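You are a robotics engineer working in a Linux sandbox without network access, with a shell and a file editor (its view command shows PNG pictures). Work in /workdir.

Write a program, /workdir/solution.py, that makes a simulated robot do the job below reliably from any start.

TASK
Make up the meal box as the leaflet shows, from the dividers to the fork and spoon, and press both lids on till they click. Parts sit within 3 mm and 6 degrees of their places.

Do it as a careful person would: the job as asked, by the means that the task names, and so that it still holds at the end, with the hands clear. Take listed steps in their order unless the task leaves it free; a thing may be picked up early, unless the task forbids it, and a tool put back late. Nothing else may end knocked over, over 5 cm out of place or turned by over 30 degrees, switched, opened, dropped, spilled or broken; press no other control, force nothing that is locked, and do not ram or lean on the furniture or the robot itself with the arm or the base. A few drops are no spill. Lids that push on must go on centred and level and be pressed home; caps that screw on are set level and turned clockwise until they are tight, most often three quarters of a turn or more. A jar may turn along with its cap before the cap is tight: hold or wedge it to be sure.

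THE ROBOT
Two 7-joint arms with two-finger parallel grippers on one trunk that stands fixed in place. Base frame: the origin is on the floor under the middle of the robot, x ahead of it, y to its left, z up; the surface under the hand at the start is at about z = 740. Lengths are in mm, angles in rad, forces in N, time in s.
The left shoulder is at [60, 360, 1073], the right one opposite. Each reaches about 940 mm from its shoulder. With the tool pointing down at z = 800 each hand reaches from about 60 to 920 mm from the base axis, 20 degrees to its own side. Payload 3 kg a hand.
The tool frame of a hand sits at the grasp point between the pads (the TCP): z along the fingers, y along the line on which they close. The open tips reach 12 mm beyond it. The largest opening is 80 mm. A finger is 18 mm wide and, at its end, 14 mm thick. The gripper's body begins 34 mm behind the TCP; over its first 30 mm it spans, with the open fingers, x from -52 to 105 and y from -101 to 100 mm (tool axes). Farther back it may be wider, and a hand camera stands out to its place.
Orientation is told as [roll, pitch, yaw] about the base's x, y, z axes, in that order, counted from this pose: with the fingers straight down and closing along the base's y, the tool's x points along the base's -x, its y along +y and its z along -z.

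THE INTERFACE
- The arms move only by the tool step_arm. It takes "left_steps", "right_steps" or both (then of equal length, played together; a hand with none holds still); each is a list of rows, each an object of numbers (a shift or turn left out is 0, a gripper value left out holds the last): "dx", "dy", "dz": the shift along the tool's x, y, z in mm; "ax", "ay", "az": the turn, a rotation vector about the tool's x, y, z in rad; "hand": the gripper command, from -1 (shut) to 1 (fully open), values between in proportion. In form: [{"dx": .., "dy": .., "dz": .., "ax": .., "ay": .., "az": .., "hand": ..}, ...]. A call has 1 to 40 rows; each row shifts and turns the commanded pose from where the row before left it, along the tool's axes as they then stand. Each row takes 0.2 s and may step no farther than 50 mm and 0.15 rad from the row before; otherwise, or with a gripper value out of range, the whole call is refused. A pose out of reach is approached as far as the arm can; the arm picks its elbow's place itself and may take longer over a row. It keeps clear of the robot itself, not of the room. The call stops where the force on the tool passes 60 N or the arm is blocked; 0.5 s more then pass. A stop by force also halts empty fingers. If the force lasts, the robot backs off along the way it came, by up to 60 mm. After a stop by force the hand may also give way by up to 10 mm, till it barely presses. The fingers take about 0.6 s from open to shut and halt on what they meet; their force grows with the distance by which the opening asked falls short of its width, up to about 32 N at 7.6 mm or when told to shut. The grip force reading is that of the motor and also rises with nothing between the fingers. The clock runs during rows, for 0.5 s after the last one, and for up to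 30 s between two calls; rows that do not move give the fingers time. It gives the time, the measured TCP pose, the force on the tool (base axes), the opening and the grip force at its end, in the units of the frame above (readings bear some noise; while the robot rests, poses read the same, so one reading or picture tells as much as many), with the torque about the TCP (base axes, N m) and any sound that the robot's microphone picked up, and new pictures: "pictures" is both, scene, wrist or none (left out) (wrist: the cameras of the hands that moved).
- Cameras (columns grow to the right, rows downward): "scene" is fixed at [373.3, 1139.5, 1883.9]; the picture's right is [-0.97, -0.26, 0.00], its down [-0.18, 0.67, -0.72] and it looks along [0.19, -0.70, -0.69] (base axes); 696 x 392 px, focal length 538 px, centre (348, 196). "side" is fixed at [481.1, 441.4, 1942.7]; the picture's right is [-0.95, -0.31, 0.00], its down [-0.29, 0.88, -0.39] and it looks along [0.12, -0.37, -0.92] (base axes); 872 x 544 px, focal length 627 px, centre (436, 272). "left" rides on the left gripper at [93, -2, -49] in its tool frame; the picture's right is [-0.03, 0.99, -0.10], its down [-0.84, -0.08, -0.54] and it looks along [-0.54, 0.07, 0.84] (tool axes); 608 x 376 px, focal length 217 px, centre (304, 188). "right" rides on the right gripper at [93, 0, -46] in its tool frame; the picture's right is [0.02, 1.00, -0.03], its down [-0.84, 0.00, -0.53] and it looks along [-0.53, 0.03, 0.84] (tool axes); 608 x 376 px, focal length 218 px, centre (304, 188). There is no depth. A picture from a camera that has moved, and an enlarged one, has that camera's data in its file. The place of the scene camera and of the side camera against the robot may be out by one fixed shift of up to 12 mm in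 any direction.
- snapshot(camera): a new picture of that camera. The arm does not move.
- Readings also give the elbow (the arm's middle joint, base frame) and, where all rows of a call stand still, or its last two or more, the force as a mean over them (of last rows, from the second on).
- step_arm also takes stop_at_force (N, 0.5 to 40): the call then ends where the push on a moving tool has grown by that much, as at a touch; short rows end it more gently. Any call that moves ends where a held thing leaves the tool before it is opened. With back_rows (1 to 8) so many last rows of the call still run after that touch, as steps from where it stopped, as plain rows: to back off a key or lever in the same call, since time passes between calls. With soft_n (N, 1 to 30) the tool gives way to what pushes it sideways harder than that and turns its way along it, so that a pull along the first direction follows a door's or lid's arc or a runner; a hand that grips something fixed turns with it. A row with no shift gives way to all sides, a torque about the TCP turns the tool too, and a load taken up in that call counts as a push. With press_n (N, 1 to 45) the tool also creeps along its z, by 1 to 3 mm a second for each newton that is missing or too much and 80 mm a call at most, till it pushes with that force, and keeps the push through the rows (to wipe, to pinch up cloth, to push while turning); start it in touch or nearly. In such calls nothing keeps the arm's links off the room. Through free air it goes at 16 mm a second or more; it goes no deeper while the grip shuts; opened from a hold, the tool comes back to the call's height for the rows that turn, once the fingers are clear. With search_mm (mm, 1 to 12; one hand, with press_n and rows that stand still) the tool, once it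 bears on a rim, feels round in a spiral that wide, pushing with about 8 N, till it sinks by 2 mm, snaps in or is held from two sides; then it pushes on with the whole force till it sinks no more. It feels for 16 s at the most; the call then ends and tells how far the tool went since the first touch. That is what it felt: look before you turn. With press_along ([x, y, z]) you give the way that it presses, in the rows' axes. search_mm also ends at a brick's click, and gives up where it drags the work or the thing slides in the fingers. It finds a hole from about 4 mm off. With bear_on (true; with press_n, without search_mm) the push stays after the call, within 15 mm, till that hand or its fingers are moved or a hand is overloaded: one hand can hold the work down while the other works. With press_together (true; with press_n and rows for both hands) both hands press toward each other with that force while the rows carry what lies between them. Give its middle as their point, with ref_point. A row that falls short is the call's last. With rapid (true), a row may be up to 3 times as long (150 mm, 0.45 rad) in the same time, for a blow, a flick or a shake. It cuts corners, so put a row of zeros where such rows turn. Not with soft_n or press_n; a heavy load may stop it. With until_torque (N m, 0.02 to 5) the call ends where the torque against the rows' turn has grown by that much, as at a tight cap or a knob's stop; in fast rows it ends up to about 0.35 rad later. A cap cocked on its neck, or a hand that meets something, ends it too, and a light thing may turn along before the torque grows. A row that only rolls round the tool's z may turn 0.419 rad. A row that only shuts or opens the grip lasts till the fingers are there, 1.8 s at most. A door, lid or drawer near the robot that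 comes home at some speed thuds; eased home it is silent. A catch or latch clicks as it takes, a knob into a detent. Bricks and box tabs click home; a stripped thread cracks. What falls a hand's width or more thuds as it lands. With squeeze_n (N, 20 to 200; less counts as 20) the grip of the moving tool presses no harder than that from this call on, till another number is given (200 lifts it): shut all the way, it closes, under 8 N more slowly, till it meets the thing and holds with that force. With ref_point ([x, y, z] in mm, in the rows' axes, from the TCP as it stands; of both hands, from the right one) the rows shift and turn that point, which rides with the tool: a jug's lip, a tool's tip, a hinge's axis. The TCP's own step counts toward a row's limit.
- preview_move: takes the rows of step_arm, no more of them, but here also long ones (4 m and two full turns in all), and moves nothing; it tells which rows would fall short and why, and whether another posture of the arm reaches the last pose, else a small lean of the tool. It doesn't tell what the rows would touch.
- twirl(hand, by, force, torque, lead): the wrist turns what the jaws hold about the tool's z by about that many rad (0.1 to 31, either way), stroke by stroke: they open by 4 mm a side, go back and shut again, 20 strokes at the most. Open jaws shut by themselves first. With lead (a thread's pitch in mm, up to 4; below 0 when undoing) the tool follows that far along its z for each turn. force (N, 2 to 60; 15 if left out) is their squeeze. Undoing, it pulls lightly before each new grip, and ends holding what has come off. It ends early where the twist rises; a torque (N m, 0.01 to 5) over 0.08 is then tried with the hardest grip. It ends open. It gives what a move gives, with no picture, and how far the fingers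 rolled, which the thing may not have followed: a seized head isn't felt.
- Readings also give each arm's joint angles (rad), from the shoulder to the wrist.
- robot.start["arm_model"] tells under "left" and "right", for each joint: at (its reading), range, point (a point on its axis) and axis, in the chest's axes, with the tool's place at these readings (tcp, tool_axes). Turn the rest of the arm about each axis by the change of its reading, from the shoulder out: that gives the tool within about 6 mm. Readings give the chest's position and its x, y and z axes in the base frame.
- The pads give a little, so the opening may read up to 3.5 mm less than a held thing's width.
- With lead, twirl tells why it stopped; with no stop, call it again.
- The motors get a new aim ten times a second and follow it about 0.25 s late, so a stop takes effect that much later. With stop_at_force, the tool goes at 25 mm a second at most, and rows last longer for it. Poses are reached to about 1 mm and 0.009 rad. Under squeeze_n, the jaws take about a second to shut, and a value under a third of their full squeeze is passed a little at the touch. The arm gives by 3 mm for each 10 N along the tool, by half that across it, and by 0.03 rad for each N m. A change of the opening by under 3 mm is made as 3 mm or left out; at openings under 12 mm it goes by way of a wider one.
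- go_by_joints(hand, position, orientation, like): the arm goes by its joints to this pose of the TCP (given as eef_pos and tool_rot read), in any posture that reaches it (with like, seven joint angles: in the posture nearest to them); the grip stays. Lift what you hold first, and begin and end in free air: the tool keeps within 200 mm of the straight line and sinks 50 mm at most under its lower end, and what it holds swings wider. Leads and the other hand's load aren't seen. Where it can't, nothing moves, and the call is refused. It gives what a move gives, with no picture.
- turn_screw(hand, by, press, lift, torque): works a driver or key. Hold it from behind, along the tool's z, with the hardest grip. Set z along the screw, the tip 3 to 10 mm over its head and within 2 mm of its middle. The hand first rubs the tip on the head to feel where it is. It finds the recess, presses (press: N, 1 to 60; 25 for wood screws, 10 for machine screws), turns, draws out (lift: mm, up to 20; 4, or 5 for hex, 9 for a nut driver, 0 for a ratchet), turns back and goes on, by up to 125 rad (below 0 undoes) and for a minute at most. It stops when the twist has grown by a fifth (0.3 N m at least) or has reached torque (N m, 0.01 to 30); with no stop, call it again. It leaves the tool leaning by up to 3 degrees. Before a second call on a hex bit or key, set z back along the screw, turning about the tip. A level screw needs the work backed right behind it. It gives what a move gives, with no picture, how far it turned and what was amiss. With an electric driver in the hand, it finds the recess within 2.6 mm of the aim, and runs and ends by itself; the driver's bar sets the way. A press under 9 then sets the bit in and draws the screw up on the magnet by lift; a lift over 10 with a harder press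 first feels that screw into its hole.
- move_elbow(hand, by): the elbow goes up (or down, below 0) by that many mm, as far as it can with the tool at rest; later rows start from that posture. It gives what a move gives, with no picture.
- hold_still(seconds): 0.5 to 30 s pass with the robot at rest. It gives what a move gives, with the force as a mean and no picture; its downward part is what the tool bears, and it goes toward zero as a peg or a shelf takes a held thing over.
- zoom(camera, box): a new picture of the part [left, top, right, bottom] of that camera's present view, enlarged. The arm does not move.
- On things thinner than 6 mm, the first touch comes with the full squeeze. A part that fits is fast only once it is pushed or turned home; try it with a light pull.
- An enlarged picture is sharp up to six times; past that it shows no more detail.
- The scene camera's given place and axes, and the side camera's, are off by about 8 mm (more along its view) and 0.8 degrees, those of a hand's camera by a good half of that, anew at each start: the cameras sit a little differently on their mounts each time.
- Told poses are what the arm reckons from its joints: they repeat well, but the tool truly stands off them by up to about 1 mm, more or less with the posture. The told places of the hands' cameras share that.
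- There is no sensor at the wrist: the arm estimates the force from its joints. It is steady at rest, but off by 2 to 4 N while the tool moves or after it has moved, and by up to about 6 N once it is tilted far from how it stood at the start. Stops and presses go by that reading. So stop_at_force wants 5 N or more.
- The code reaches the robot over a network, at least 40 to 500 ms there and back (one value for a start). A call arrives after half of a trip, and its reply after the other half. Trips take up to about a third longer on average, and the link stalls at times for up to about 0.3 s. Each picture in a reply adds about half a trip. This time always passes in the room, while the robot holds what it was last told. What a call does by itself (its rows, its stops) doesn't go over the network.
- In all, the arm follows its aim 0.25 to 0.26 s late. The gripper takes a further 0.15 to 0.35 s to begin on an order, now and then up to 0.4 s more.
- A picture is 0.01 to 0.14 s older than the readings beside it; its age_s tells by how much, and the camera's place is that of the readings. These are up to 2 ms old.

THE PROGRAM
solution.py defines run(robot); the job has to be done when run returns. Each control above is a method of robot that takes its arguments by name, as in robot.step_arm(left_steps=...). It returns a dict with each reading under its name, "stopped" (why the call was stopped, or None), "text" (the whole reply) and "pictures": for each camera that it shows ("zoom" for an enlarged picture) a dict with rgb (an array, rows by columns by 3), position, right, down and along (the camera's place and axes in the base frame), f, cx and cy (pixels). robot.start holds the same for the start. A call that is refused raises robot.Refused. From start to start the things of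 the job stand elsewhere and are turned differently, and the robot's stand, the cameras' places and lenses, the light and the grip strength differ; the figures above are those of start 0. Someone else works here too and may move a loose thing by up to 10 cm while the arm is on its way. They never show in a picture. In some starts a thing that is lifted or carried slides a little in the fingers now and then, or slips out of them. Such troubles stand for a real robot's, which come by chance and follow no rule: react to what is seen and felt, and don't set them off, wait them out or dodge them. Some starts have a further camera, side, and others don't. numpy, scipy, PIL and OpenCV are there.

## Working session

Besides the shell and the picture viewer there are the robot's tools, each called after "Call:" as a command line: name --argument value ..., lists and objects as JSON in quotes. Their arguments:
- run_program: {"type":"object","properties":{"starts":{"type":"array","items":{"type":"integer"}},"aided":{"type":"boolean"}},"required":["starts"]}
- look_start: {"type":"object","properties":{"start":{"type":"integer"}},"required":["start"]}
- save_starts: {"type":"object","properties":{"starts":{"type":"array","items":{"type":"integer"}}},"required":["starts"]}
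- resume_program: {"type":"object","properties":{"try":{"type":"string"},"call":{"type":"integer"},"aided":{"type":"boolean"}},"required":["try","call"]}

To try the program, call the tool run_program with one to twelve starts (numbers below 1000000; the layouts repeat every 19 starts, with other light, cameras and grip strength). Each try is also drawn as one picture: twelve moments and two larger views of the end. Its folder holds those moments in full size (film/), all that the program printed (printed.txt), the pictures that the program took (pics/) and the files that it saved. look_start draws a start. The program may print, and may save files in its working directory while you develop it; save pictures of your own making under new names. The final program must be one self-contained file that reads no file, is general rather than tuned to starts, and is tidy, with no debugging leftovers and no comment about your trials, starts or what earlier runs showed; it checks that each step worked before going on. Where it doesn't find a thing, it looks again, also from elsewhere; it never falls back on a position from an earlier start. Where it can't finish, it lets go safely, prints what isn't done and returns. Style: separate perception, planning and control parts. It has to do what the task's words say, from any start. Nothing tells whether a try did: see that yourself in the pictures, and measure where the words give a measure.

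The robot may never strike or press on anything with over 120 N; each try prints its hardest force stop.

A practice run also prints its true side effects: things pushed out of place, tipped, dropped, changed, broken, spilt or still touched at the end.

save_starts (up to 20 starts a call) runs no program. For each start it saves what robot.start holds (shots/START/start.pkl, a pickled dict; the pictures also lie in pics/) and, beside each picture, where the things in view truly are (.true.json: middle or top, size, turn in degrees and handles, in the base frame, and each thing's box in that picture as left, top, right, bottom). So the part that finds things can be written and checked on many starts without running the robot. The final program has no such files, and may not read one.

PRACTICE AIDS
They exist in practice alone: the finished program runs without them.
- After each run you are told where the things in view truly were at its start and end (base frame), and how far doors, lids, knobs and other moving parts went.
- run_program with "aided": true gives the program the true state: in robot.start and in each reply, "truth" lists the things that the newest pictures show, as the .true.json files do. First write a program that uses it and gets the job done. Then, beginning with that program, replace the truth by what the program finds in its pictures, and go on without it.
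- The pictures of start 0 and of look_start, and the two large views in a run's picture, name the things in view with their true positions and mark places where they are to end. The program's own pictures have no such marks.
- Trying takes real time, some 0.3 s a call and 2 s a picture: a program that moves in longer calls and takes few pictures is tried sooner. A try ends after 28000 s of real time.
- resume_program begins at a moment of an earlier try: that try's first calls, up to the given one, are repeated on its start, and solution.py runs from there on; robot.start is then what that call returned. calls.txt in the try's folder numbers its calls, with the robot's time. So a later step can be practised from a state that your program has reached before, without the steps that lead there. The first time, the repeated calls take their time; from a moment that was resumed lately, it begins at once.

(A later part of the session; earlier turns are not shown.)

```bash
cd /workdir && cat src/50_job.py
```

```text
# ======================================================================================
# The job
# ======================================================================================

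@dataclass(frozen=True)
class Step:
    """A step of the leaflet: a part and its seat in the box (nominal size; the ring is on the side of +y)."""
    kind: Kind
    place: tuple
    yaw: float = 0.0
    entry: float = 28.0         # how far above its seat the part may first touch anything
    squeeze: float = 200.0
    catch: float = 0.0          # how far above its seat a lid stands before it clicks
    margins: tuple = (2.5, 2.5)     # how far it may be seen off its seat, along and across; more where walls guide it


STEPS = (Step(LONG, (0, -17, FLOOR), margins=(5, 2.5)),
         Step(SHORT, (-29.5, 35.75, FLOOR), np.pi / 2, margins=(5, 2.5)),
         Step(SHORT, (29.5, 35.75, FLOOR), np.pi / 2, margins=(5, 2.5)),
         Step(RICE, (-63, 36, FLOOR), squeeze=20),
         Step(STEW, (63, 36, FLOOR), squeeze=20),
         Step(POT, (0, RING_Y, FLOOR), entry=8, squeeze=20),
         Step(CAP, (0, RING_Y, 32.4), entry=8, squeeze=20, catch=1.2, margins=(4, 4)),
         Step(FORK, (0, -35, FLOOR), entry=22, margins=(1.7, 1.5)),
         Step(SPOON, (0, -68, FLOOR), margins=(1.7, 1.5)),
         Step(LID, (0, 0, 23.3), entry=9, catch=1.7, margins=(4, 4)))

# Where the left hand looks the table over from (x, y, height over the table, yaw, pitch); the right mirrors it.
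OUTLOOKS = ((570, 520, 290, -0.35, 0.25), (590, 170, 290, 0.0, 0.25), (760, 190, 290, 0.0, -0.2),
            (770, 450, 280, -1.2, 0.0), (790, 380, 280, -2.7, 0.0))
ROUGH_TABLE_Z = 740.0
ROUNDS = 16
LIFT = SAG + 12
# Where, round its measured seat, a part is tried after it has failed to go in.
RETRY_OFFSETS = ((0, 0), (0, 0), (1.3, 0), (-1.3, 0), (0, 1.3), (0, -1.3), (1.5, 1.5), (-1.5, -1.5), (1.5, -1.5), (-1.5, 1.5))


class Unfinished(Exception):
    """The job cannot go on."""


class Job:
    def __init__(self, robot):
        self.driver = Driver(robot)
        self.arms = self.driver.arms
        self.reaches = {name: arm.reach for name, arm in self.arms.items()}
        self.world = World(ROUGH_TABLE_Z)
        self.steps = {}
        self.touches = collections.Counter()    # how often each part has been pressed or slid since it was set down
        self.caught = set()
        self.sources = {}
        self.misses = self.mishaps = 0
        self.working = self.arms["left"]

    # ---- Getting about -----------------------------------------------------------------

    def travel(self, arm, goal, gap=None, still=0):
        route = plan_route(self.world, arm.reach, arm.aim, goal, max(arm.gap, gap or 0), arm.load)
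        self.driver.move({arm: route}, 25 if arm.load else 45, gap, still)

    def rest(self, arm):
        if not np.allclose(arm.aim, arm.rest):
            self.travel(arm, arm.rest)
            if arm.wound:
                self.driver.unwind(arm)

    def turn_of(self, hand):
        """The arm that is to work next, with the other one out of its way."""
        self.working = self.arms[hand]
        self.rest(self.driver.other(self.working))
        return self.working

    def free_arm_for(self, thing):
        """Gives the turn to the empty hand that is best placed for a thing."""
        def distance(arm):
            return norm(arm.reach.shoulder - thing.middle) - 120 * (arm is self.working and self.world.in_box(thing))

        return self.turn_of(min((arm for arm in self.arms.values() if not arm.load), key=distance).name)

    def best_arm(self, plan, purpose):
        """Gives the turn to the arm for which plan finds the cheapest pose; returns both."""
        plans = {arm: plan(arm) for arm in self.arms.values()}
        arm = min(plans, key=lambda arm: plans[arm][0] - (arm is self.working))
        if plans[arm][1] is None:
            raise Mishap(f"there is no way to {purpose}")
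        return self.turn_of(arm.name), plans[arm][1]

    # ---- Looking -----------------------------------------------------------------------

    def look_out(self, outlook, offset=(0, 0, 0)):
        x, y, height, yaw, pitch = outlook
        poses = {arm: shift(*offset) @ tool_pose(x, 30 + y * arm.reach.side, ROUGH_TABLE_Z + height, yaw * arm.reach.side,
                                                 pitch=pitch) for arm in self.arms.values() if not arm.load}
        self.driver.move({arm: [at_height(arm.aim, pose[2, 3]), pose] for arm, pose in poses.items()}, gap=80, still=2)
        return [self.driver.look(arm) for arm in poses]

    def look_round(self, offset=(0, 0, 0)):
        return [view for outlook in OUTLOOKS for view in self.look_out(outlook, offset)]

    def look_at_fingers(self):
        views = []
        for gap in (80, 20):
            self.driver.play({arm: [] for arm in self.arms.values()}, gap, still=6)
            pads = grid([0], (-gap / 2, gap / 2), [3])
            views += [self.driver.look(arm, apply(arm.tool, pads), 20) for arm in self.arms.values()]
        return views

    def look_closely(self, thing):
        arm = self.free_arm_for(thing)
        poses = plan_viewpoints(self.world, arm.reach, arm.mount, thing, arm.reach.split(arm.aim)[3] + self.mishaps % 3 * 0.6)
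        views = []
        for pose in sorted(poses, key=lambda pose: norm(difference(arm.aim, pose)[:3])):
            self.travel(arm, pose, gap=80, still=2)
            views.append(self.driver.look(arm, (self.world.box if self.world.in_box(thing) else thing).skin))
        return views

    def survey(self):
        """Calibrates the cameras and finds the box, the parts and the lie of the table."""
        world = self.world = World(ROUGH_TABLE_Z)
        self.steps, mounts = {}, [arm.mount for arm in self.arms.values()]
        views = self.look_out(OUTLOOKS[0])
        close_views = self.look_at_fingers()
        for mount in mounts:
            align_on_fingers(mount, [view for view in close_views if view.mount is mount])
        views += [view for outlook in OUTLOOKS[1:] for view in self.look_out(outlook)]
        feet = (ROUGH_TABLE_Z - 20, ROUGH_TABLE_Z + 20)
        if not world.find_box(views, feet):
            views += self.look_round((-40, 0, 40))
            if not world.find_box(views, feet):
                raise Unfinished("the box is nowhere to be seen")
        world.calibrate(views + close_views, mounts)
        world.find_leaflet(views)
        world.map_ground(views)
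        for hand in self.arms:
            arm = self.turn_of(hand)
            for pose in plan_calibration(world, arm.reach, arm.mount):
                self.travel(arm, pose, still=2)
                close_views.append(self.driver.look(arm, world.box.skin))
        world.calibrate(views + close_views, mounts)
        for step in STEPS:
            thing = world.identify(step.kind, views)
            if not thing:
                views = self.look_round((-40, 0, -30))
                thing = world.identify(step.kind, views)
            if not thing:
                raise Unfinished(f"the {step.kind.name} is nowhere to be seen")
            world.things.append(thing)
            self.steps[thing] = step
        world.map_ground(views)
        return True

    def search(self, thing):
        """Finds a thing that is not where it was: first near that place, then all over the table."""
        world, (x, y, _) = self.world, thing.middle
        arm = self.free_arm_for(thing)
        views = []
        for pose in plan_overlook(world, arm.reach, arm.mount, thing.middle):
            self.travel(arm, pose, gap=80, still=2)
            views.append(self.driver.look(arm))
        found = world.refind(thing, views, ((x - 180, x + 180), (y - 180, y + 180)))
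        if not found:
            self.rest(arm)
            found = world.refind(thing, self.look_round(), world.WINDOW)
        thing.lost = False
        if not found:
            raise Mishap(f"the {thing.kind.name} is nowhere to be seen")

    def measure(self, thing):
        """Takes a thing's exact pose from close by, and returns the views."""
        views = self.look_closely(thing)
        for subject in [self.world.box] * bool(self.world.in_box(thing)) + [thing]:
            if not self.world.measure(subject, views):
                subject.lost = True
                raise Mishap(f"the {subject.kind.name} is not where it was")
        return views

    def check_unmoved(self, arm, target):
        """Makes sure that the target and the things round it lie where they were seen."""
        moved = self.world.missing(self.driver.look(arm), target)
        for thing in moved:
            thing.lost = True
        if moved:
            raise Mishap(f"the {moved[0].kind.name} is not where it was")

    def sight_load(self, arm, base):
        """Measures how the load lies in the fingers, with the idle hand's help; returns the pose of its base."""
        world, thing, watcher = self.world, arm.load, self.driver.other(arm)
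        skin = apply(arm.tool, thing.skin)
        if np.allclose(watcher.aim, watcher.rest):
            pose = plan_watch(world, watcher.reach, watcher.mount, arm.reach, arm.tool, skin.mean(0))
            if pose is not None:
                self.travel(watcher, pose, gap=80, still=2)
        views = [self.driver.look(watcher, np.vstack([skin, world.box.skin])), self.driver.look(watcher, skin),
                 self.driver.look(arm), self.driver.look(arm, skin[norm(thing.skin, axis=1) < 70])]
        if not world.track_box(views):
            world.box.lost = True
            raise Mishap("the box is not where it was")
        if not world.measure_load(thing, views):
            self.give_up_load(arm)
        return world.match_up(thing, base, views)

    # ---- Taking and putting ------------------------------------------------------------

    def seat(self, thing):
        """A part's pose in the box once it is in its place."""
        step = self.steps[thing]
        return shift(*np.multiply(step.place, self.world.scale)) @ turn(Z * step.yaw)

    def take(self, thing, goal):
        """Grips a thing so that it can be set down at goal, and lifts it; returns the arm that holds it."""
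        pick = plan_transfer(self.world, self.reaches, thing, goal)
        if not pick:
            self.draw_out(thing)
            raise Mishap(f"the {thing.kind.name} could not be taken where it lay")
        arm = self.turn_of(pick.hand)
        self.travel(arm, backed_off(pick.pose, 45), pick.opening)
        self.driver.settle(arm, backed_off(pick.pose, 30))
        self.check_unmoved(arm, thing)
        if self.driver.feel(arm, pick.pose) > 3:
            self.world.snags += list(fingertips(arm.tool, arm.gap))
            raise Mishap(f"the fingers met something on the way to the {thing.kind.name}")
        self.close_on(arm, thing, pick.grip)
        arm.hold(thing, shift(*difference(arm.tool, pick.pose)[:3] * (1, 0, 1)) @ inv(pick.grip.settled), pick.grip.width)
        self.sources[thing] = pick
        self.driver.move({arm: [raised(arm.aim, LIFT)]}, 7)
        return arm

    def draw_out(self, thing):
        """Slides a flat thing to where the fingers can get at it, if there is such a place."""
        change = None if bearing_spot(thing) is None else plan_drag(self.world, self.reaches, thing)
        if change is not None:
            self.slide(thing, change, ROUND_ABOUT)

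    def close_on(self, arm, thing, grip):
        opening = arm.gap
        widest = grip.gap + 0.45 if grip.gap else grip.width + 3 + 30 * grip.roll
        for _ in range(4 if grip.gap else 1):
            self.driver.set_gap(arm, grip.gap, Step.squeeze if grip.gap else self.steps.get(thing, Step).squeeze)
            if max(1.0, grip.width - 9) < arm.gap < widest:
                return
            self.driver.set_gap(arm, opening)
        raise Mishap(f"the fingers did not close on the {thing.kind.name}")

    def let_go(self, arm):
        arm.unload()
        self.driver.set_gap(arm, release_gap(arm.gap))
        self.driver.move({arm: [backed_off(arm.aim, 35)]}, 12)

    def put_back(self, arm):
        """Sets the load down where it was taken from, or else under the arm's rest."""
        pick = self.sources[self.turn_of(arm.name).load]
        self.travel(arm, raised(pick.pose, LIFT) if pick.hand == arm.name else arm.rest)
        self.set_down(arm)

    def give_up_load(self, arm):
        """Puts back a load that the cameras do not show, and has it searched for."""
        thing = arm.load
        self.put_back(arm)
        thing.lost = True
        raise Mishap(f"the {thing.kind.name} could not be made out in the fingers")

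    def hand_over(self, giver, goal):
        """Passes the load to the other hand, which takes it so that it can be set down at goal."""
        world, thing, taker = self.world, giver.load, self.driver.other(giver)
        for _ in range(3):
            held = thing.pose
            _, grip, pose = plan_hand_over(world, giver.reach, taker.reach, thing, inv(held), giver.held_gap, goal)
            if not grip:
                raise Mishap(f"there is no way to pass the {thing.kind.name} to the other hand")
            self.travel(giver, pose)
            self.travel(taker, backed_off(pose @ held @ grip.tool, 80), grip.width + 16, still=3)
            skin = apply(giver.tool, thing.skin)
            if not world.measure_load(thing, [self.driver.look(arm, skin) for arm in (giver, taker)]):
                self.give_up_load(giver)
            if hands_apart(thing.pose @ grip.tool, giver.held_gap + 12, taker.gap) > 3:
                break
            self.rest(taker)
        else:
            raise Mishap(f"the {thing.kind.name} keeps sliding in the fingers")
        pose = giver.tool @ thing.pose @ grip.tool
        try:
            self.driver.settle(taker, backed_off(pose, 25))
            if self.driver.feel(taker, pose) > 3:
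                raise Mishap(f"the fingers met something on the way to the {thing.kind.name}")
            self.close_on(taker, thing, grip)
            taker.hold(thing, shift(*difference(taker.tool, pose)[:3] * (1, 0, 1)) @ inv(grip.tool), grip.width)
            giver.load = None
        finally:
            empty = giver if taker.load else taker
            self.driver.set_gap(empty, empty.gap + 12)
            self.driver.move({empty: [backed_off(empty.aim, 80)]}, 15)
        self.rest(self.turn_of(taker.name))

    def put(self, arm):
        """Sets the load down in its seat."""
        world, thing = self.world, arm.load
        step = self.steps[thing]
        base = next(t for t in self.steps if t.kind is POT) if thing.kind is CAP else world.box
        goal = world.box.pose @ self.seat(thing)
        if base is not world.box:
            goal = shift(*(apply(base.frame(), Z * POT_Z) - goal[:3, 3]) * (1, 1, 0)) @ goal
        _, goal = placing(world, arm.reach, thing, inv(thing.pose), arm.held_gap, goal)
        on_base = inv(base.pose) @ goal
        highest = max(t.skin[:, 2].max() for t in world.things if t is world.box or world.in_box(t))
        hover, entry = highest + LIFT - 3 - goal[2, 3], step.entry * world.scale + 2
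        self.travel(arm, raised(goal, hover) @ inv(thing.pose), still=2)
        for _ in range(4):
            held = thing.pose
            goal = self.sight_load(arm, base) @ on_base @ shift(*RETRY_OFFSETS[self.misses % len(RETRY_OFFSETS)])
            seated = with_finger_room(world, thing, arm.gap, goal) @ inv(thing.pose)
            self.driver.move({arm: [raised(seated, hover)]}, 15, still=2)
            if norm(difference(held, thing.pose) * (1, 1, 1, 50, 50, 50)) > 8:
                continue
            heights = (entry + 6, entry, 3, -1) if entry > 15 else (entry + 6, entry, -1)
            if self.lower(arm, seated, heights) < step.catch + 2.8 or self.clicked(thing):
                self.let_go(arm)
                self.misses = 0
                return
            self.misses += 1
            self.driver.move({arm: [at_height(arm.aim, seated[2, 3] + hover)]}, 8, still=2)
        raise Mishap(f"the {thing.kind.name} does not go into its seat")

    def clicked(self, thing):
        """Whether a lid has been heard to click since it was last taken."""
        if self.steps[thing].catch and self.driver.clicks:
            self.caught.add(thing)
        self.driver.clicks = 0
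        return thing in self.caught

    def bring(self, thing):
        """Brings a part to its seat, by way of the other hand if the one that has it cannot set it down there."""
        goal = self.world.box.pose @ self.seat(thing)
        if not thing.holder:
            self.take(thing, goal)
            self.touches[thing] = self.driver.clicks = 0
            self.caught.discard(thing)
        for _ in range(3):
            arm = self.turn_of(thing.holder)
            if placing(self.world, arm.reach, thing, inv(thing.pose), arm.held_gap, goal)[0] < HOPELESS:
                self.put(arm)
                return
            self.hand_over(arm, goal)
        raise Mishap(f"neither hand can set the {thing.kind.name} down")

    def lower(self, arm, pose, heights):
        """Lowers the tool to a pose by way of these heights over it, till it bears; returns the height reached."""
        for height in heights:
            if self.driver.feel(arm, raised(pose, height), 5 if height == heights[0] else 1.8) > 1.5:
                break
        return arm.tool[2, 3] - pose[2, 3]

    def poise(self, thing, point, yaws, change=np.eye(4)):
        """Brings shut fingers over a point of a thing; returns the arm and the pose in which they would touch it."""
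        point = apply(thing.frame(), point)
        arm, pose = self.best_arm(lambda arm: plan_poke(self.world, arm.reach, thing, point, yaws, arm.aim, change),
                                  f"touch the {thing.kind.name}")
        self.travel(arm, raised(pose, 40), gap=0)
        self.driver.settle(arm, raised(pose, 30))
        self.touches[thing] += 1
        return arm, pose

    def press_on(self, thing, forces):
        """Presses a part down in its middle, harder each time, till it clicks."""
        arm, pose = self.poise(thing, Z * thing.kind.body.high[2], ROUND_ABOUT)
        for force in forces:
            self.driver.settle(arm, raised(pose, 10))
            self.driver.feel(arm, raised(pose, -6), 1.5)
            self.driver.press(arm, force)
            if self.clicked(thing):
                break

    def slide(self, thing, change, yaws, depth=3.0):
        """Makes a level change to a flat thing's pose, with the fingertips bearing lightly on it."""
        arm, pose = self.poise(thing, bearing_spot(thing), yaws, change)
        if self.lower(arm, pose, (8, -4)) > 7:
            raise Mishap(f"the fingers met something over the {thing.kind.name}")
        self.driver.wipe(arm, change, depth)
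        thing.pose = change @ thing.pose

    def slide_home(self, thing):
        """Slides cutlery into its seat: more lightly if the box comes along, more firmly if the fingertips slip."""
        box, depth = self.world.box, 2.0
        while self.near_seat(thing) and not self.in_place(thing):
            change = at_height(box.pose @ self.seat(thing), thing.pose[2, 3]) @ inv(levelled(thing.pose))
            way, places = apply(change, thing.middle) - thing.middle, np.array([box.middle, thing.middle])
            self.slide(thing, change, bearing(thing.pose[:3, 1]) + np.array([0, np.pi]), depth)
            self.measure(thing)
            box_share, own_share = ([box.middle, thing.middle] - places) @ way / max(way @ way, 1)
            depth *= 0.4 if box_share > 0.4 else 1.6 if own_share < 0.4 else 1

    # ---- The steps ---------------------------------------------------------------------

    def misfit(self, thing):
        """How far a part is off its seat: shift and turn in the seat's axes."""
        pose = inv(self.world.box.pose @ self.seat(thing)) @ thing.pose
        turns = [rotvec(pose @ like) for like in likenesses(thing.kind)] if thing.kind.folds else [swing(Z, pose[:3, 2])]
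        middle = apply(inv(thing.pose), thing.middle)
        return apply(pose, middle) - middle, min(turns, key=norm)

    def station_box(self):
        """Brings the empty box to where the arms can fill it, unless it stands there; returns True once it does."""
        world, box = self.world, self.world.box
        if box.holder:
            self.set_down(self.arms[box.holder])
        self.measure(box)
        goal = plan_station(world, self.reaches, {thing: self.seat(thing) for thing in self.steps})
        if not np.allclose(goal, box.pose):
            arm = self.take(box, goal)
            self.travel(arm, raised(goal, LIFT) @ inv(box.pose), still=3)
            self.set_down(arm)
            self.measure(box)
        return True

    def set_down(self, arm):
        """Lowers the load onto whatever is under it, and lets go."""
        thing = arm.load
        self.driver.feel(arm, raised(arm.tool, self.world.table - 0.5 - apply(arm.tool, thing.skin)[:, 2].min()))
        self.let_go(arm)
        if thing is self.world.box:
            thing.pose = at_height(levelled(thing.pose), self.world.table)

    def in_place(self, thing):
        """Whether a part is seen well within its margins, or just within them after several corrections."""
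        (x, y, z), turned = self.misfit(thing)
        along, across = self.steps[thing].margins
        lenience = np.interp(self.touches[thing], (2, 6), (1, 1.7))
        return np.hypot(x / along, y / across) < lenience and z < 2.2 and norm(turned) < 0.085

    def near_seat(self, thing):
        """Whether a part is cutlery that lies flat near its seat, and is still worth sliding."""
        (x, y, z), turned = self.misfit(thing)
        return (thing.kind in CUTLERY and abs(x) < 20 and abs(y) < 18 and z < 4 and norm(turned) < 0.4
                and self.touches[thing] < 12)

    def work_on(self, thing):
        """Looks how a part lies and does the next thing that is due; returns True once it sits as it should."""
        if thing.holder:
            self.bring(thing)
        self.measure(thing)
        catch, touches = self.steps[thing].catch, self.touches[thing]
        (x, y, z), turned = self.misfit(thing)
        fast = touches > 0 if self.clicked(thing) else touches > 1 and z < catch / 2
        if self.in_place(thing) and (fast or not catch):
            return True
        if catch and np.hypot(x, y) < 4 and z < catch + 3 and touches < 2:
            self.press_on(thing, (25, 45, 55))
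        elif thing.kind in (LONG, SHORT, POT) and np.hypot(x, y) < 2.5 and z < 5 and not touches:
            self.press_on(thing, [15])
        elif self.near_seat(thing):
            self.slide_home(thing)
            return self.in_place(thing)
        else:
            self.bring(thing)
        return False

    def check_cutlery(self):
        """Puts fork and spoon right, as work on the one may shift the other; returns True if both sat as they should."""
        touches = self.touches.copy()
        return all([self.work_on(thing) for thing in self.steps if thing.kind in CUTLERY]) and touches == self.touches

    def get_clear(self):
        """Brings both hands into free air; what has slipped out of them is taken to have fallen straight down."""
        for thing in self.world.things:
            if thing.lost:
                thing.pose = at_height(thing.pose, min(thing.pose[2, 3], self.world.table + 35))
        for arm in self.arms.values():
            lowest = apply(arm.tool, arm.load.skin if arm.load else hand_skin(0))[:, 2].min()
            if arm.stuck and arm.wound:
                self.driver.play({arm: arm.reach.line(arm.aim, at_height(arm.aim, arm.rest[2, 3]), 15)}, still=2)
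                self.driver.unwind(arm)
            elif lowest < self.world.table + 60:
                self.driver.move({arm: [raised(arm.aim, self.world.table + 65 - lowest)]}, 10)

    def persist(self, action, *args):
        """Repeats an action till it reports success, mending mishaps in between."""
        shaken = False
        for _ in range(ROUNDS):
            try:
                if shaken:
                    self.get_clear()
                for thing in self.world.things:
                    if thing.lost:
                        self.search(thing)
                shaken = False
                if action(*args):
                    return
            except Mishap as mishap:
                print(f"Trying again: {mishap}.")
                self.mishaps += 1
                shaken = True
        raise Unfinished("repeated attempts did not succeed")

    def make_up(self):
        self.persist(self.survey)
        self.persist(self.station_box)
        for thing in self.steps:
            if thing.kind is LID:
                self.persist(self.check_cutlery)
            self.persist(self.work_on, thing)
            self.world.seated.append(thing)

    def wind_up(self):
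        """Puts back whatever is still held and takes both hands clear."""
        self.get_clear()
        for arm in self.arms.values():
            if arm.load:
                self.put_back(arm)
        self.rest(self.turn_of(self.working.name))


def run(robot):
    job = Job(robot)
    try:
        job.make_up()
    except Unfinished as reason:
        print(f"Not done: {', '.join(step.kind.name for step in STEPS[len(job.world.seated):])}; {reason}.")
    for _ in range(3):
        try:
            job.wind_up()
            return
        except Mishap as mishap:
            print(f"While taking the hands clear, {mishap}.")
```

```bash
cd /workdir && cat src/40_control.py && sed -n '/^def plan_drag/,/^def plan_station/p;/^def with_finger_room/,$p' src/30_planning.py
```

```text
# ======================================================================================
# Control: moving the arms, gripping, feeling and taking pictures
# ======================================================================================

class Mishap(Exception):
    """A step went wrong in a way that another attempt may mend."""


class Arm:
    def __init__(self, name, start):
        self.name = name
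        chest = np.array(start["chest position"]) + start["arm_model"][name]["point"][0] @ np.array(start["chest axes"])
        self.reach = Reach(chest, 1 if name == "left" else -1)
        self.read(start)
        self.aim, self.easy_joints = self.tool, self.joints
        self.mount = Mount(inv(self.tool) @ camera_pose(start["pictures"][name]))
        self.load = self.held_gap = None
        self.stuck = False              # whether its joints have kept it from following a route

    def read(self, reply):
        turned = turn(Rotation.from_euler("xyz", reply[f"{self.name}_tool_rot"]).as_rotvec())
        self.tool = shift(*reply[f"{self.name}_eef_pos"]) @ turned @ TOOL_DOWN
        self.gap = reply[f"{self.name}_finger_gap"]
        self.joints = list(reply[f"{self.name}_joint angles"])
        self.force = np.array(reply[f"{self.name}_wrist_force"])

    def hold(self, thing, pose, width):
        """Notes that a thing of this width is held, at this pose in the tool frame."""
        thing.pose, thing.holder = pose, self.name
        self.load, self.held_gap = thing, min(self.gap, width)

    def unload(self):
        """Notes that the load is no longer held, and returns it."""
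        thing, self.load = self.load, None
        thing.pose, thing.holder = self.tool @ thing.pose, None
        return thing

    @property
    def lag(self):
        """How far the tool is from its aim; a turn counts by what it does 100 mm out."""
        error = difference(self.aim, self.tool)
        return max(norm(error[:3]), 100 * norm(error[3:]))

    @property
    def wound(self):
        """Whether it should change to an easy posture, and may: no load that could spill is swung about."""
        return (self.stuck or abs(self.joints[2]) > 1.0) and (not self.load or self.load.kind in DIVIDERS + CUTLERY)

    @property
    def rest(self):
        return tool_pose(*(self.reach.shoulder + (400, 90 * self.reach.side, -90)))


def camera_pose(picture):
    axes = np.stack([picture["right"], picture["down"], picture["along"]], axis=1)
    return shift(*picture["position"]) @ turn(Rotation.from_matrix(axes).as_rotvec())


class Driver:
    """Turns tool poses into calls of the robot and keeps track of both arms."""
    ROWS = 40
    GIVE = 0.3          # mm for each newton along the tool
    HARDEST_PUSH = 45.0

    def __init__(self, robot):
        self.robot = robot
        self.arms = {name: Arm(name, robot.start) for name in ("left", "right")}
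        self.clicks = 0

    def call(self, name, **arguments):
        """Calls one of the robot's controls and listens for a lid's click."""
        try:
            reply = getattr(self.robot, name)(**arguments)
        except self.robot.Refused as refusal:
            for arm in self.arms.values():
                arm.aim = arm.tool
            raise Mishap(f"the robot refused a call ({refusal})") from refusal
        self.clicks += any(word in str(reply.get("heard")) for word in ("snap", "click"))
        return reply

    def other(self, arm):
        return next(other for other in self.arms.values() if other is not arm)

    def play(self, paths, gap=None, still=0, **options):
        """Moves each arm through its poses, together. Returns why the robot stopped early, or None."""
        count = max(map(len, paths.values())) + still
        grip = {} if gap is None else {"hand": float(np.clip(gap / 40 - 1, -1, 1))}
        rows = {}
        for arm, path in paths.items():
            poses = [arm.aim] + list(path)
            poses += poses[-1:] * (count - len(path))
            rows[f"{arm.name}_steps"] = [dict(zip(("dx", "dy", "dz", "ax", "ay", "az"), difference(a, b).tolist()), **grip)
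                                         for a, b in zip(poses, poses[1:])]
            arm.aim = poses[-1]
        for first in range(0, count, self.ROWS):
            reply = self.call("step_arm", **{key: value[first:first + self.ROWS] for key, value in rows.items()}, **options)
            if reply["stopped"]:
                break
        for arm in self.arms.values():
            arm.read(reply)
            if arm in paths and reply["stopped"]:
                arm.aim = arm.tool
        for arm in self.arms.values():
            self.check_load(arm, arm in paths and "left the tool" in str(reply["stopped"]))
        return reply["stopped"]

    def move(self, routes, stride=45.0, gap=None, still=0, again=True):
        """Moves arms through free air along their routes; one that ends off its aim tries again from where it is."""
        paths = {}
        for arm, route in routes.items():
            stops = [arm.aim] + list(route)
            paths[arm] = [pose for a, b in zip(stops, stops[1:]) if not np.allclose(a, b)
                          for pose in arm.reach.line(a, b, stride)] or route
        stopped = self.play(paths, gap, still)
        if not stopped and any(arm.lag > 3 for arm in routes):
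            stopped = self.play({arm: [] for arm in routes}, still=3)
        short = [arm for arm in routes if stopped or arm.lag > (3 if again else 5)]
        for arm in short:
            arm.aim = arm.tool
        if short and again and not stopped:
            self.move({arm: routes[arm][-1:] for arm in short}, stride, still=3, again=False)
        elif short:
            short[0].stuck = not stopped
            raise Mishap(f"the {short[0].name} arm did not get through ({stopped or 'it fell short'})")

    def unwind(self, arm):
        """Takes an arm from free air to its rest by its joints, ending in an easy posture."""
        arm.stuck = False
        arm.read(self.call("go_by_joints", hand=arm.name, position=arm.rest[:3, 3].tolist(), orientation=[0, 0, 0],
                           like=arm.easy_joints))
        arm.aim = arm.rest
        if arm.lag > 2:
            arm.aim = arm.tool
        self.check_load(arm, False)

    def settle(self, arm, pose, stride=15.0):
        """Goes straight to a pose and, once at rest, takes out any error that remains."""
        self.move({arm: [pose]}, stride, still=3)
        if arm.lag > 1.1:
            self.play({arm: [pose @ nudge(0.7 * difference(arm.tool, pose))]}, still=2)
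            arm.aim = pose

    def feel(self, arm, pose, stride=2.5, force=8.0):
        """Creeps from where the tool truly is to a pose unless it meets something; returns how much of the way is left."""
        start, change = arm.aim, difference(arm.tool, pose)
        way, origin = (pose - arm.tool)[:3, 3], arm.tool[:3, 3]
        count = int(np.ceil(max(norm(way) / stride, norm(change[3:]) / 0.05, 1)))
        path = [start @ nudge(change * (k + 1) / count) for k in range(count)]
        stopped = self.play({arm: path}, still=1, stop_at_force=force)
        share = (arm.tool[:3, 3] - origin) @ way / max(way @ way, 1e-6)
        if stopped:
            arm.aim = start @ nudge(change * np.clip(share, 0, 1))
        return norm(way) * (1 - share)

    def press(self, arm, force, seconds=2.0):
        """Bears straight down with this force and lifts off; what the robot's own push lacks is added by going deeper."""
        start, own = arm.aim, min(force, self.HARDEST_PUSH)
        self.play({arm: []}, still=int(seconds * 5), press_n=own, press_along=(-start[2, :3]).tolist())
        arm.aim = at_height(start, arm.tool[2, 3] - self.GIVE * max(arm.force[2], 0))
        if force > own:
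            deeper = raised(arm.aim, -self.GIVE * np.clip(force - arm.force[2], 0, force))
            self.play({arm: arm.reach.line(arm.aim, deeper, 0.8)}, still=3)
        self.play({arm: arm.reach.line(arm.aim, raised(start, 15), 10)}, still=3)
        arm.aim = arm.tool

    def wipe(self, arm, change, depth):
        """From a touch, aims this much deeper, makes a level change of pose (base frame) and lifts off."""
        goal = change @ arm.tool
        self.play({arm: [at_height(arm.aim, arm.tool[2, 3] - depth)]}, still=1)
        self.feel(arm, at_height(goal, arm.tool[2, 3]), 1.5, 15)
        self.play({arm: [raised(arm.aim, height) for height in (2, 5, 10, 20, 35)]}, still=3)
        arm.aim = arm.tool

    def set_gap(self, arm, gap, force=200):
        """Takes the fingers to a gap, squeezing what they meet with at most this force."""
        self.play({arm: []}, gap, still=4, squeeze_n=force)

    @staticmethod
    def check_load(arm, felt_going):
        if arm.load and (felt_going or arm.gap < arm.held_gap - min(4.0, 0.6 * arm.held_gap)):
            thing = arm.unload()
            thing.lost = True
            raise Mishap(f"the {thing.kind.name} slipped out of the fingers")

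    def view(self, arm, picture):
        tools = {name: other.tool for name, other in self.arms.items()}
        return View(picture["rgb"], picture["f"], np.array([picture["cx"], picture["cy"]]) - 0.5, arm.name, arm.mount,
                    {**tools, arm.name: camera_pose(picture) @ inv(arm.mount.told)},
                    {name: other.gap for name, other in self.arms.items()})

    def look(self, arm, points=None, margin=15.0):
        """A picture from the arm's camera: all of it, or enlarged to these points and a margin round them."""
        whole = self.robot.start["pictures"][arm.name]
        size = np.array(whole["rgb"].shape[1::-1])
        local = np.zeros((0, 3)) if points is None else apply(inv(arm.tool @ arm.mount.pose), points)
        local = local[local[:, 2] > 10]
        if len(local):
            pixels = (whole["cx"], whole["cy"]) + whole["f"] * local[:, :2] / local[:, 2:]
            spare = whole["f"] * margin / local[:, 2:]
            low, high = np.clip((pixels - spare).min(0), 0, size), np.clip((pixels + spare).max(0), 0, size)
            half = size / 2 * max(((high - low) / size).max(), 1 / 6)
            if half[0] < 0.45 * size[0]:
                middle = np.clip((low + high) / 2, half, size - half)
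                box = np.clip(np.r_[middle - half, middle + half], 0, np.tile(size, 2)).tolist()
                return self.view(arm, self.call("zoom", camera=arm.name, box=box)["pictures"]["zoom"])
        return self.view(arm, self.call("snapshot", camera=arm.name)["pictures"][arm.name])
def plan_drag(world, reaches, thing):
    """The least shift along its surface after which a flat thing can be picked up with ease; or None."""
    best, best_cost, before, skin = None, HOPELESS, thing.pose, thing.skin + 3 * Z
    for distance, heading in itertools.product((25, 50, 75, 110), ROUND_ABOUT[::2]):
        way = distance * apply(turn(Z * heading), X)
        swept = np.vstack([skin + share * way for share in np.linspace(8 / distance, 1, 6)])
        if distance / 10 < best_cost and world.top[world.cells(swept)].all() and clearance(world, swept, [thing]) > 0:
            thing.pose = shift(*way) @ before
            cost = distance / 10 + min((pick.cost for pick in picks(world, reaches, thing, 0)), default=np.inf)
            thing.pose = before
            if cost < best_cost:
                best, best_cost = shift(*way), cost
    return best


def plan_station(world, reaches, seats):
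def with_finger_room(world, thing, width, goal):
    """Where to let go of a held part: beside and over its goal, just enough for the fingers to open freely."""
    shut, opened = (apply(inv(thing.pose), hand_skin(round(gap))) for gap in (width, release_gap(width) + 2))
    if thing.kind is POT:
        return raised(goal, max(0, thing.scale * (RING_Z - FLOOR) + 1.5 - opened[:, 2].min()))
    if thing.kind not in CUTLERY:
        return goal

    def cost(offset):
        _, y, z = offset
        rooms = [clearance(world, apply(goal @ shift(*offset), skin), limit=limit)
                 for skin, limit in ((shut, 2.0), (opened, 0.8))]
        return abs(y) / 4 + z / 2 - 10 * sum(rooms)

    return goal @ shift(*min(grid([0], both_ways(*np.arange(0.5, 9.1, 0.5)), np.arange(2.5, 9)), key=cost))


def bearing_spot(thing):
    """A point of a thing (nominal size) by which fingertips can slide it as it lies; None if they would tip it."""
    _, on_side, upright = thing.pose[2, :3]
    if thing.kind in CUTLERY:
        return (thing.kind.body.low[0] + 10, 0, 4.5) if upright > 0 else (6, 0, 7)
    if thing.kind in DIVIDERS and abs(on_side) > 0.7:
        return 0, 1.4 * np.sign(on_side), DIVIDER_Z / 2
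    if thing.kind is LID:
        return min(border(70, 62, COVER_Z, 3), key=lambda point: apply(thing.frame(), point)[0])
    return None


def plan_poke(world, reach, thing, point, yaws, now, change=np.eye(4)):
    """Cost and tool pose, turned little from now, for setting the shut fingertips on a point and making a change there."""
    best_cost, best = np.inf, None
    for yaw, pitch in itertools.product(yaws, both_ways(0.15, 0.3, 0.45)):
        pose = backed_off(tool_pose(*point, yaw, pitch=pitch), TIP)
        cost = strain(work_slack(reach, pose)) + 10 * abs(pitch) + 0.3 * abs(reach.split(pose)[3] - reach.split(now)[3])
        if cost < best_cost:
            skin = apply(raised(pose, -3), hand_skin(0))
            cost += crowding(clearance(world, np.vstack([skin, apply(change, skin)]), [thing]))
            if cost < best_cost:
                best_cost, best = cost, pose
    return best_cost, best
```

```bash
cd /workdir && cat dev/trace.py dev/redo.py dev/rolls.py && cat dev/ed.py && ls runs | tail -30
```

```text
# ---- dev only ----
import re, pickle, sys, time, traceback
np.set_printoptions(precision=1, suppress=True, linewidth=200)
LAST = []; EV = []; VIEWS = []; JOB = []
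class Spy:
    def __init__(s, r): s._r = r; s.n = 0; s.start = r.start; s.Refused = r.Refused; s.last = r.start; s.truth = None
    def __getattr__(s, name):
        def call(**k):
            s.n += 1
            r = getattr(s._r, name)(**k)
            if 'truth' in r and r['truth']: s.truth = r['truth']
            if 't' in r and 'left_eef_pos' in r: s.last = r
            if name == 'step_arm':
                h = 'left' if 'left_steps' in k else 'right'
                opt = {a: b for a, b in k.items() if not a.endswith('_steps') and a != 'press_along'}
                extra = {a: b for a, b in r.items() if a not in s.start and a != 'truth' and 'mean' not in a and 'joints allow' not in a and 'as much as was asked' not in str(b) and not a.startswith('stop')}
                if opt or r['stopped'] or extra:
                    print(f"   #{s.n} {h[0]}", *[f"{a[:5]}{b:.0f}" for a, b in opt.items()], f"z{r[h+'_eef_pos'][2]} F{np.array(r[h+'_wrist_force']).round().astype(int)} g{r[h+'_finger_gap']}", 'touch' if 'as much as was asked' in str(r['stopped']) else (r['stopped'] or ''), extra or '')
            return r
        return call
def state(w): return [(t.kind.name, t.pose.copy(), t.scale, t.holder) for t in w.things]
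def short(a):
    if isinstance(a, Thing): return f"{a.kind.name}{a.middle if not a.holder else '(held)'}"
    if isinstance(a, Arm): return a.name
    if isinstance(a, Pick): return f"pick {a.hand} {a.grip.tool[:3,3]} z{a.grip.tool[:3,2].round(2).tolist()} open {a.opening} cost {a.cost:.1f}"
    if isinstance(a, (bool, np.bool_, str)): return str(a)
    if isinstance(a, float): return f"{a:.2f}"
    if isinstance(a, list) and a and isinstance(a[0], Thing): return str([short(t) for t in a])
    return ''
QS = []
_fit = fit
def fit(leeways, views, *a, **k):
    r = _fit(leeways, views, *a, **k)
    QS.append(' '.join(t.kind.name[:5] + ':' + ','.join(f"{100*h/max(n,1):.0f}/{n:.0f}" for h, n in v) for t, v in list(r.items())[:2]))
    return r
_view = Driver.view
def view(self, arm, pic):
    v = _view(self, arm, pic); v.n = self.robot.n; v.truth = self.robot.truth; VIEWS.append(v); return v
Driver.view = view
def spy_world(name):
    f = getattr(World, name)
    def g(w, *a, **k):
        before = state(w); QS.clear(); t0 = time.process_time()
        enc = [('thing', w.things.index(x)) if isinstance(x, Thing) else ('view', x.n) if isinstance(x, View) else ('views', [v.n for v in x]) if isinstance(x, list) and x and isinstance(x[0], View) else ('kind', x.name) if isinstance(x, Kind) else ('raw', x if isinstance(x, (tuple, np.ndarray, float, int)) else None) for x in a]
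        r = f(w, *a, **k)
        EV.append(dict(name=name, seated=[w.things.index(t) for t in w.seated], args=enc, before=before, after=state(w), mounts={h: m.mount.error.copy() for h, m in JOB[0].arms.items()}))
        ch = ' '.join(f"d{difference(before[i][1], w.things[i].pose) * [1,1,1,57,57,57]}" for kk, i in enc if kk == 'thing')
        print(f"  E{len(EV)-1} {name}", *filter(None, map(short, a)), '->', short(r), ch, '|', ' '.join(QS) if name == 'missing' else (QS[-1] if QS and name.startswith(('measure', 'match')) else ''))
        return r
    setattr(World, name, g)
for _n in [n for n in vars(World) if n.startswith(('find', 'measure', 'calib', 'refind', 'missing', 'identify', 'match_up'))]: spy_world(_n)
def spy_job(name):
    f = getattr(Job, name)
    def g(j, *a, **k):
        if name not in ('misfit', 'lower'): print(f"#{j.driver.robot.n} {name}", *filter(None, map(short, a)))
        r = f(j, *a, **k)
        if name == 'lower': print('   lowered to', round(r, 1), difference(a[1], a[0].tool) * [1,1,1,57,57,57])
        if name == 'misfit' and norm(r[0]) < 30 and LAST != [str(r)]: LAST[:] = [str(r)]; print('MISFIT', a[0].kind.name, r[0], r[1] * 57.3)
        return r
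    setattr(Job, name, g)
_pt = plan_transfer
def plan_transfer(*a):
    r = _pt(*a); print('  ', short(r)); return r
for _n in ('search', 'misfit', 'take', 'put', 'lower', 'press_on', 'slide', 'hand_over', 'set_down', 'check_cutlery'):
    if hasattr(Job, _n): spy_job(_n)
_ut = Driver.unwind
def ut(d, arm):
    j = arm.joints; s = arm.stuck; _ut(d, arm); print('   JOINTS', arm.name, 'STUCK' * s, np.array(j), np.array(arm.joints))
Driver.unwind = ut
_init = Job.__init__
def init(j, robot): _init(j, robot); JOB.append(j)
Job.__init__ = init
def verdict(j, spy):
    out = []
    for t in j.world.seated:
        if t.kind in (FORK, SPOON): out.append(f"{t.kind.name[0]}{j.misfit(t)[0][:2]}")
    for v in VIEWS[::-1]:
        T = {t['name']: t for t in v.truth or []}
        if all(k in T for k in ('meal box', 'takeaway fork', 'takeaway spoon')):
            b = T['meal box']; B = inv(shift(*b['centre']) @ turn(Z * np.radians(b['yaw'])))
            out += ['true'] + [str((apply(B, T[k]['centre']) - Y * y * j.world.scale)[:2]) for k, y in (('takeaway fork', -35), ('takeaway spoon', -68))]
            break
    return ' '.join(out) + f" clicks {len(j.caught)} slides {[n for t, n in j.touches.items() if t.kind in (FORK, SPOON)]}"
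_run = run
def run(robot):
    spy = Spy(robot)
    try: _run(spy)
    except Exception: print(traceback.format_exc()[-1500:])
    j = JOB[0]
    try: print('END', verdict(j, spy))
    except Exception: print(traceback.format_exc()[-500:])
    print('END t', spy.last['t'], 'calls', spy.n, 'views', len(VIEWS), 'cpu', round(time.process_time()))
    pickle.dump(dict(ev=EV, views={v.n: (v.focal, v.centre, v.hand, v.tools, v.gaps, v.truth) for v in VIEWS}, told={h: a.mount.told for h, a in j.arms.items()}, top=j.world.top, boards=j.world.boards, final=state(j.world)), open('trace.pkl', 'wb'))
    LOGF.close(); _print('\n'.join(KEY))
_print = print; LOGF = open('trace.txt', 'w'); KEY = []
def print(*a):
    s = ' '.join(map(str, a)); s = s[:4] + re.sub(r'(?<=[ \[]) +', '', s[4:]); _print(s, file=LOGF, flush=True)
    if s.startswith(('While', 'Trying', 'Not done', 'END', 'Traceback')) and s[-200:].replace('Trying again: ', '') not in KEY: KEY.append(s[-200:].replace('Trying again: ', ''))
"""redo.py RUN:EVENT... or RUNGLOB:name[:kind] - repeats perception events with the present code"""
from lib import *
import lib
ims=[]; Q=[]; _f=lib.fit
def f2(l,v,*a,**k):
    r=_f(l,v,*a,**k); Q.append(' '.join(t.kind.name[:5]+':'+','.join(f"{100*h/max(n,1):.0f}/{n:.0f}" for h,n in x) for t,x in r.items())); return r
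lib.fit=f2
def recal(t):
    if os.path.exists(t.d+'/recal.pkl'):
        r=pickle.load(open(t.d+'/recal.pkl','rb')); r=r if isinstance(r,dict) else r[0]
        for h in t.mounts: t.mounts[h].error=r[h]
for a in sys.argv[1:]:
  d,*es=a.split(':')
  for dd in sorted(glob.glob('/workdir/runs/'+d.replace('_','_start'))):
    t=Trace(dd); recal(t); ids=map(int,es) if es[0].isdigit() else [i for i,e in enumerate(t.ev) if e['name']==es[0] and (len(es)<2 or es[1] in (e['before'][e['args'][0][1]][0] if e['args'][0][0]=='thing' else e['args'][0][1]))]
    for i in ids:
        w,x=t.event(i); e=t.ev[i]; r=getattr(w,e['name'])(*x); w2,x2=t.event(i,'after')
        print(dd[-9:],i,e['name'],(r[:3,3]-x2[1].pose[:3,3]).round(1) if isinstance(r,np.ndarray) else r if not isinstance(r,(list,Thing)) else '',*[f"{p.kind.name} vs run {(np.r_[p.middle-q.middle,difference(q.pose,p.pose)[3:]*57]).round(1).tolist()}" for p,q in zip(x,x2) if isinstance(p,Thing)],Q[-1])
        if es[0].isdigit(): ims+=[draw(v,[p for p in x if isinstance(p,Thing)],w.things) for y in x for v in (y if isinstance(y,list) else [y]) if isinstance(v,View)]
if ims: mont(ims,'/workdir/view/a.png',4 if len(ims)>6 else 2 if len(ims)<5 else 3,0.75)
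from lib import *
for d in sorted(glob.glob('/workdir/runs/'+sys.argv[1].replace('_','_start'))):
    t=Trace(d); out=[]
    for i,e in enumerate(t.ev):
        if e['name']=='measure' and e['after'][e['args'][0][1]][0]=='spoon':
            P=e['after'][e['args'][0][1]][1]; B=e['after'][0][1]
            if norm((P-B)[:2,3])>100: continue
            tr=[x for n in e['args'][1][1] for x in t.views[n][5] or [] if 'spoon' in x['name']]
            out.append(f"{np.degrees(rotvec(inv(B)@P)[0]):.0f}|{tr[-1].get('tilt',0) if tr else '?'}")
    print(d.split('/')[-1],*out)
"""tiny patch helper: ed(file)(old,new)"""
import glob
class ed:
    def __init__(s,n): s.p=(glob.glob(f'/workdir/src/*{n}*.py') or glob.glob(f'/workdir/dev/{n}.py'))[0]
    def __call__(s,a,b):
        t=open(s.p).read(); assert t.count(a)==1,(t.count(a),a); open(s.p,'w').write(t.replace(a,b)); return s
    def between(s,a,b,new):
        t=open(s.p).read(); assert t.count(a)==1,(t.count(a),a); i=t.index(a); j=t.index(b,i+1) if b else len(t); open(s.p,'w').write(t[:i]+new+t[j:]); return s
019_start11
020_start11
021_start11
022_start10
023_start10
024_start10
026_start10
026_start11
026_start17
026_start19
026_start20
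026_start21
026_start22
026_start23
026_start25
026_start28
026_start33
026_start55
027_start19
027_start23
027_start24
027_start26
027_start27
027_start29
027_start30
027_start31
027_start32
027_start33
027_start36
027_start55
```

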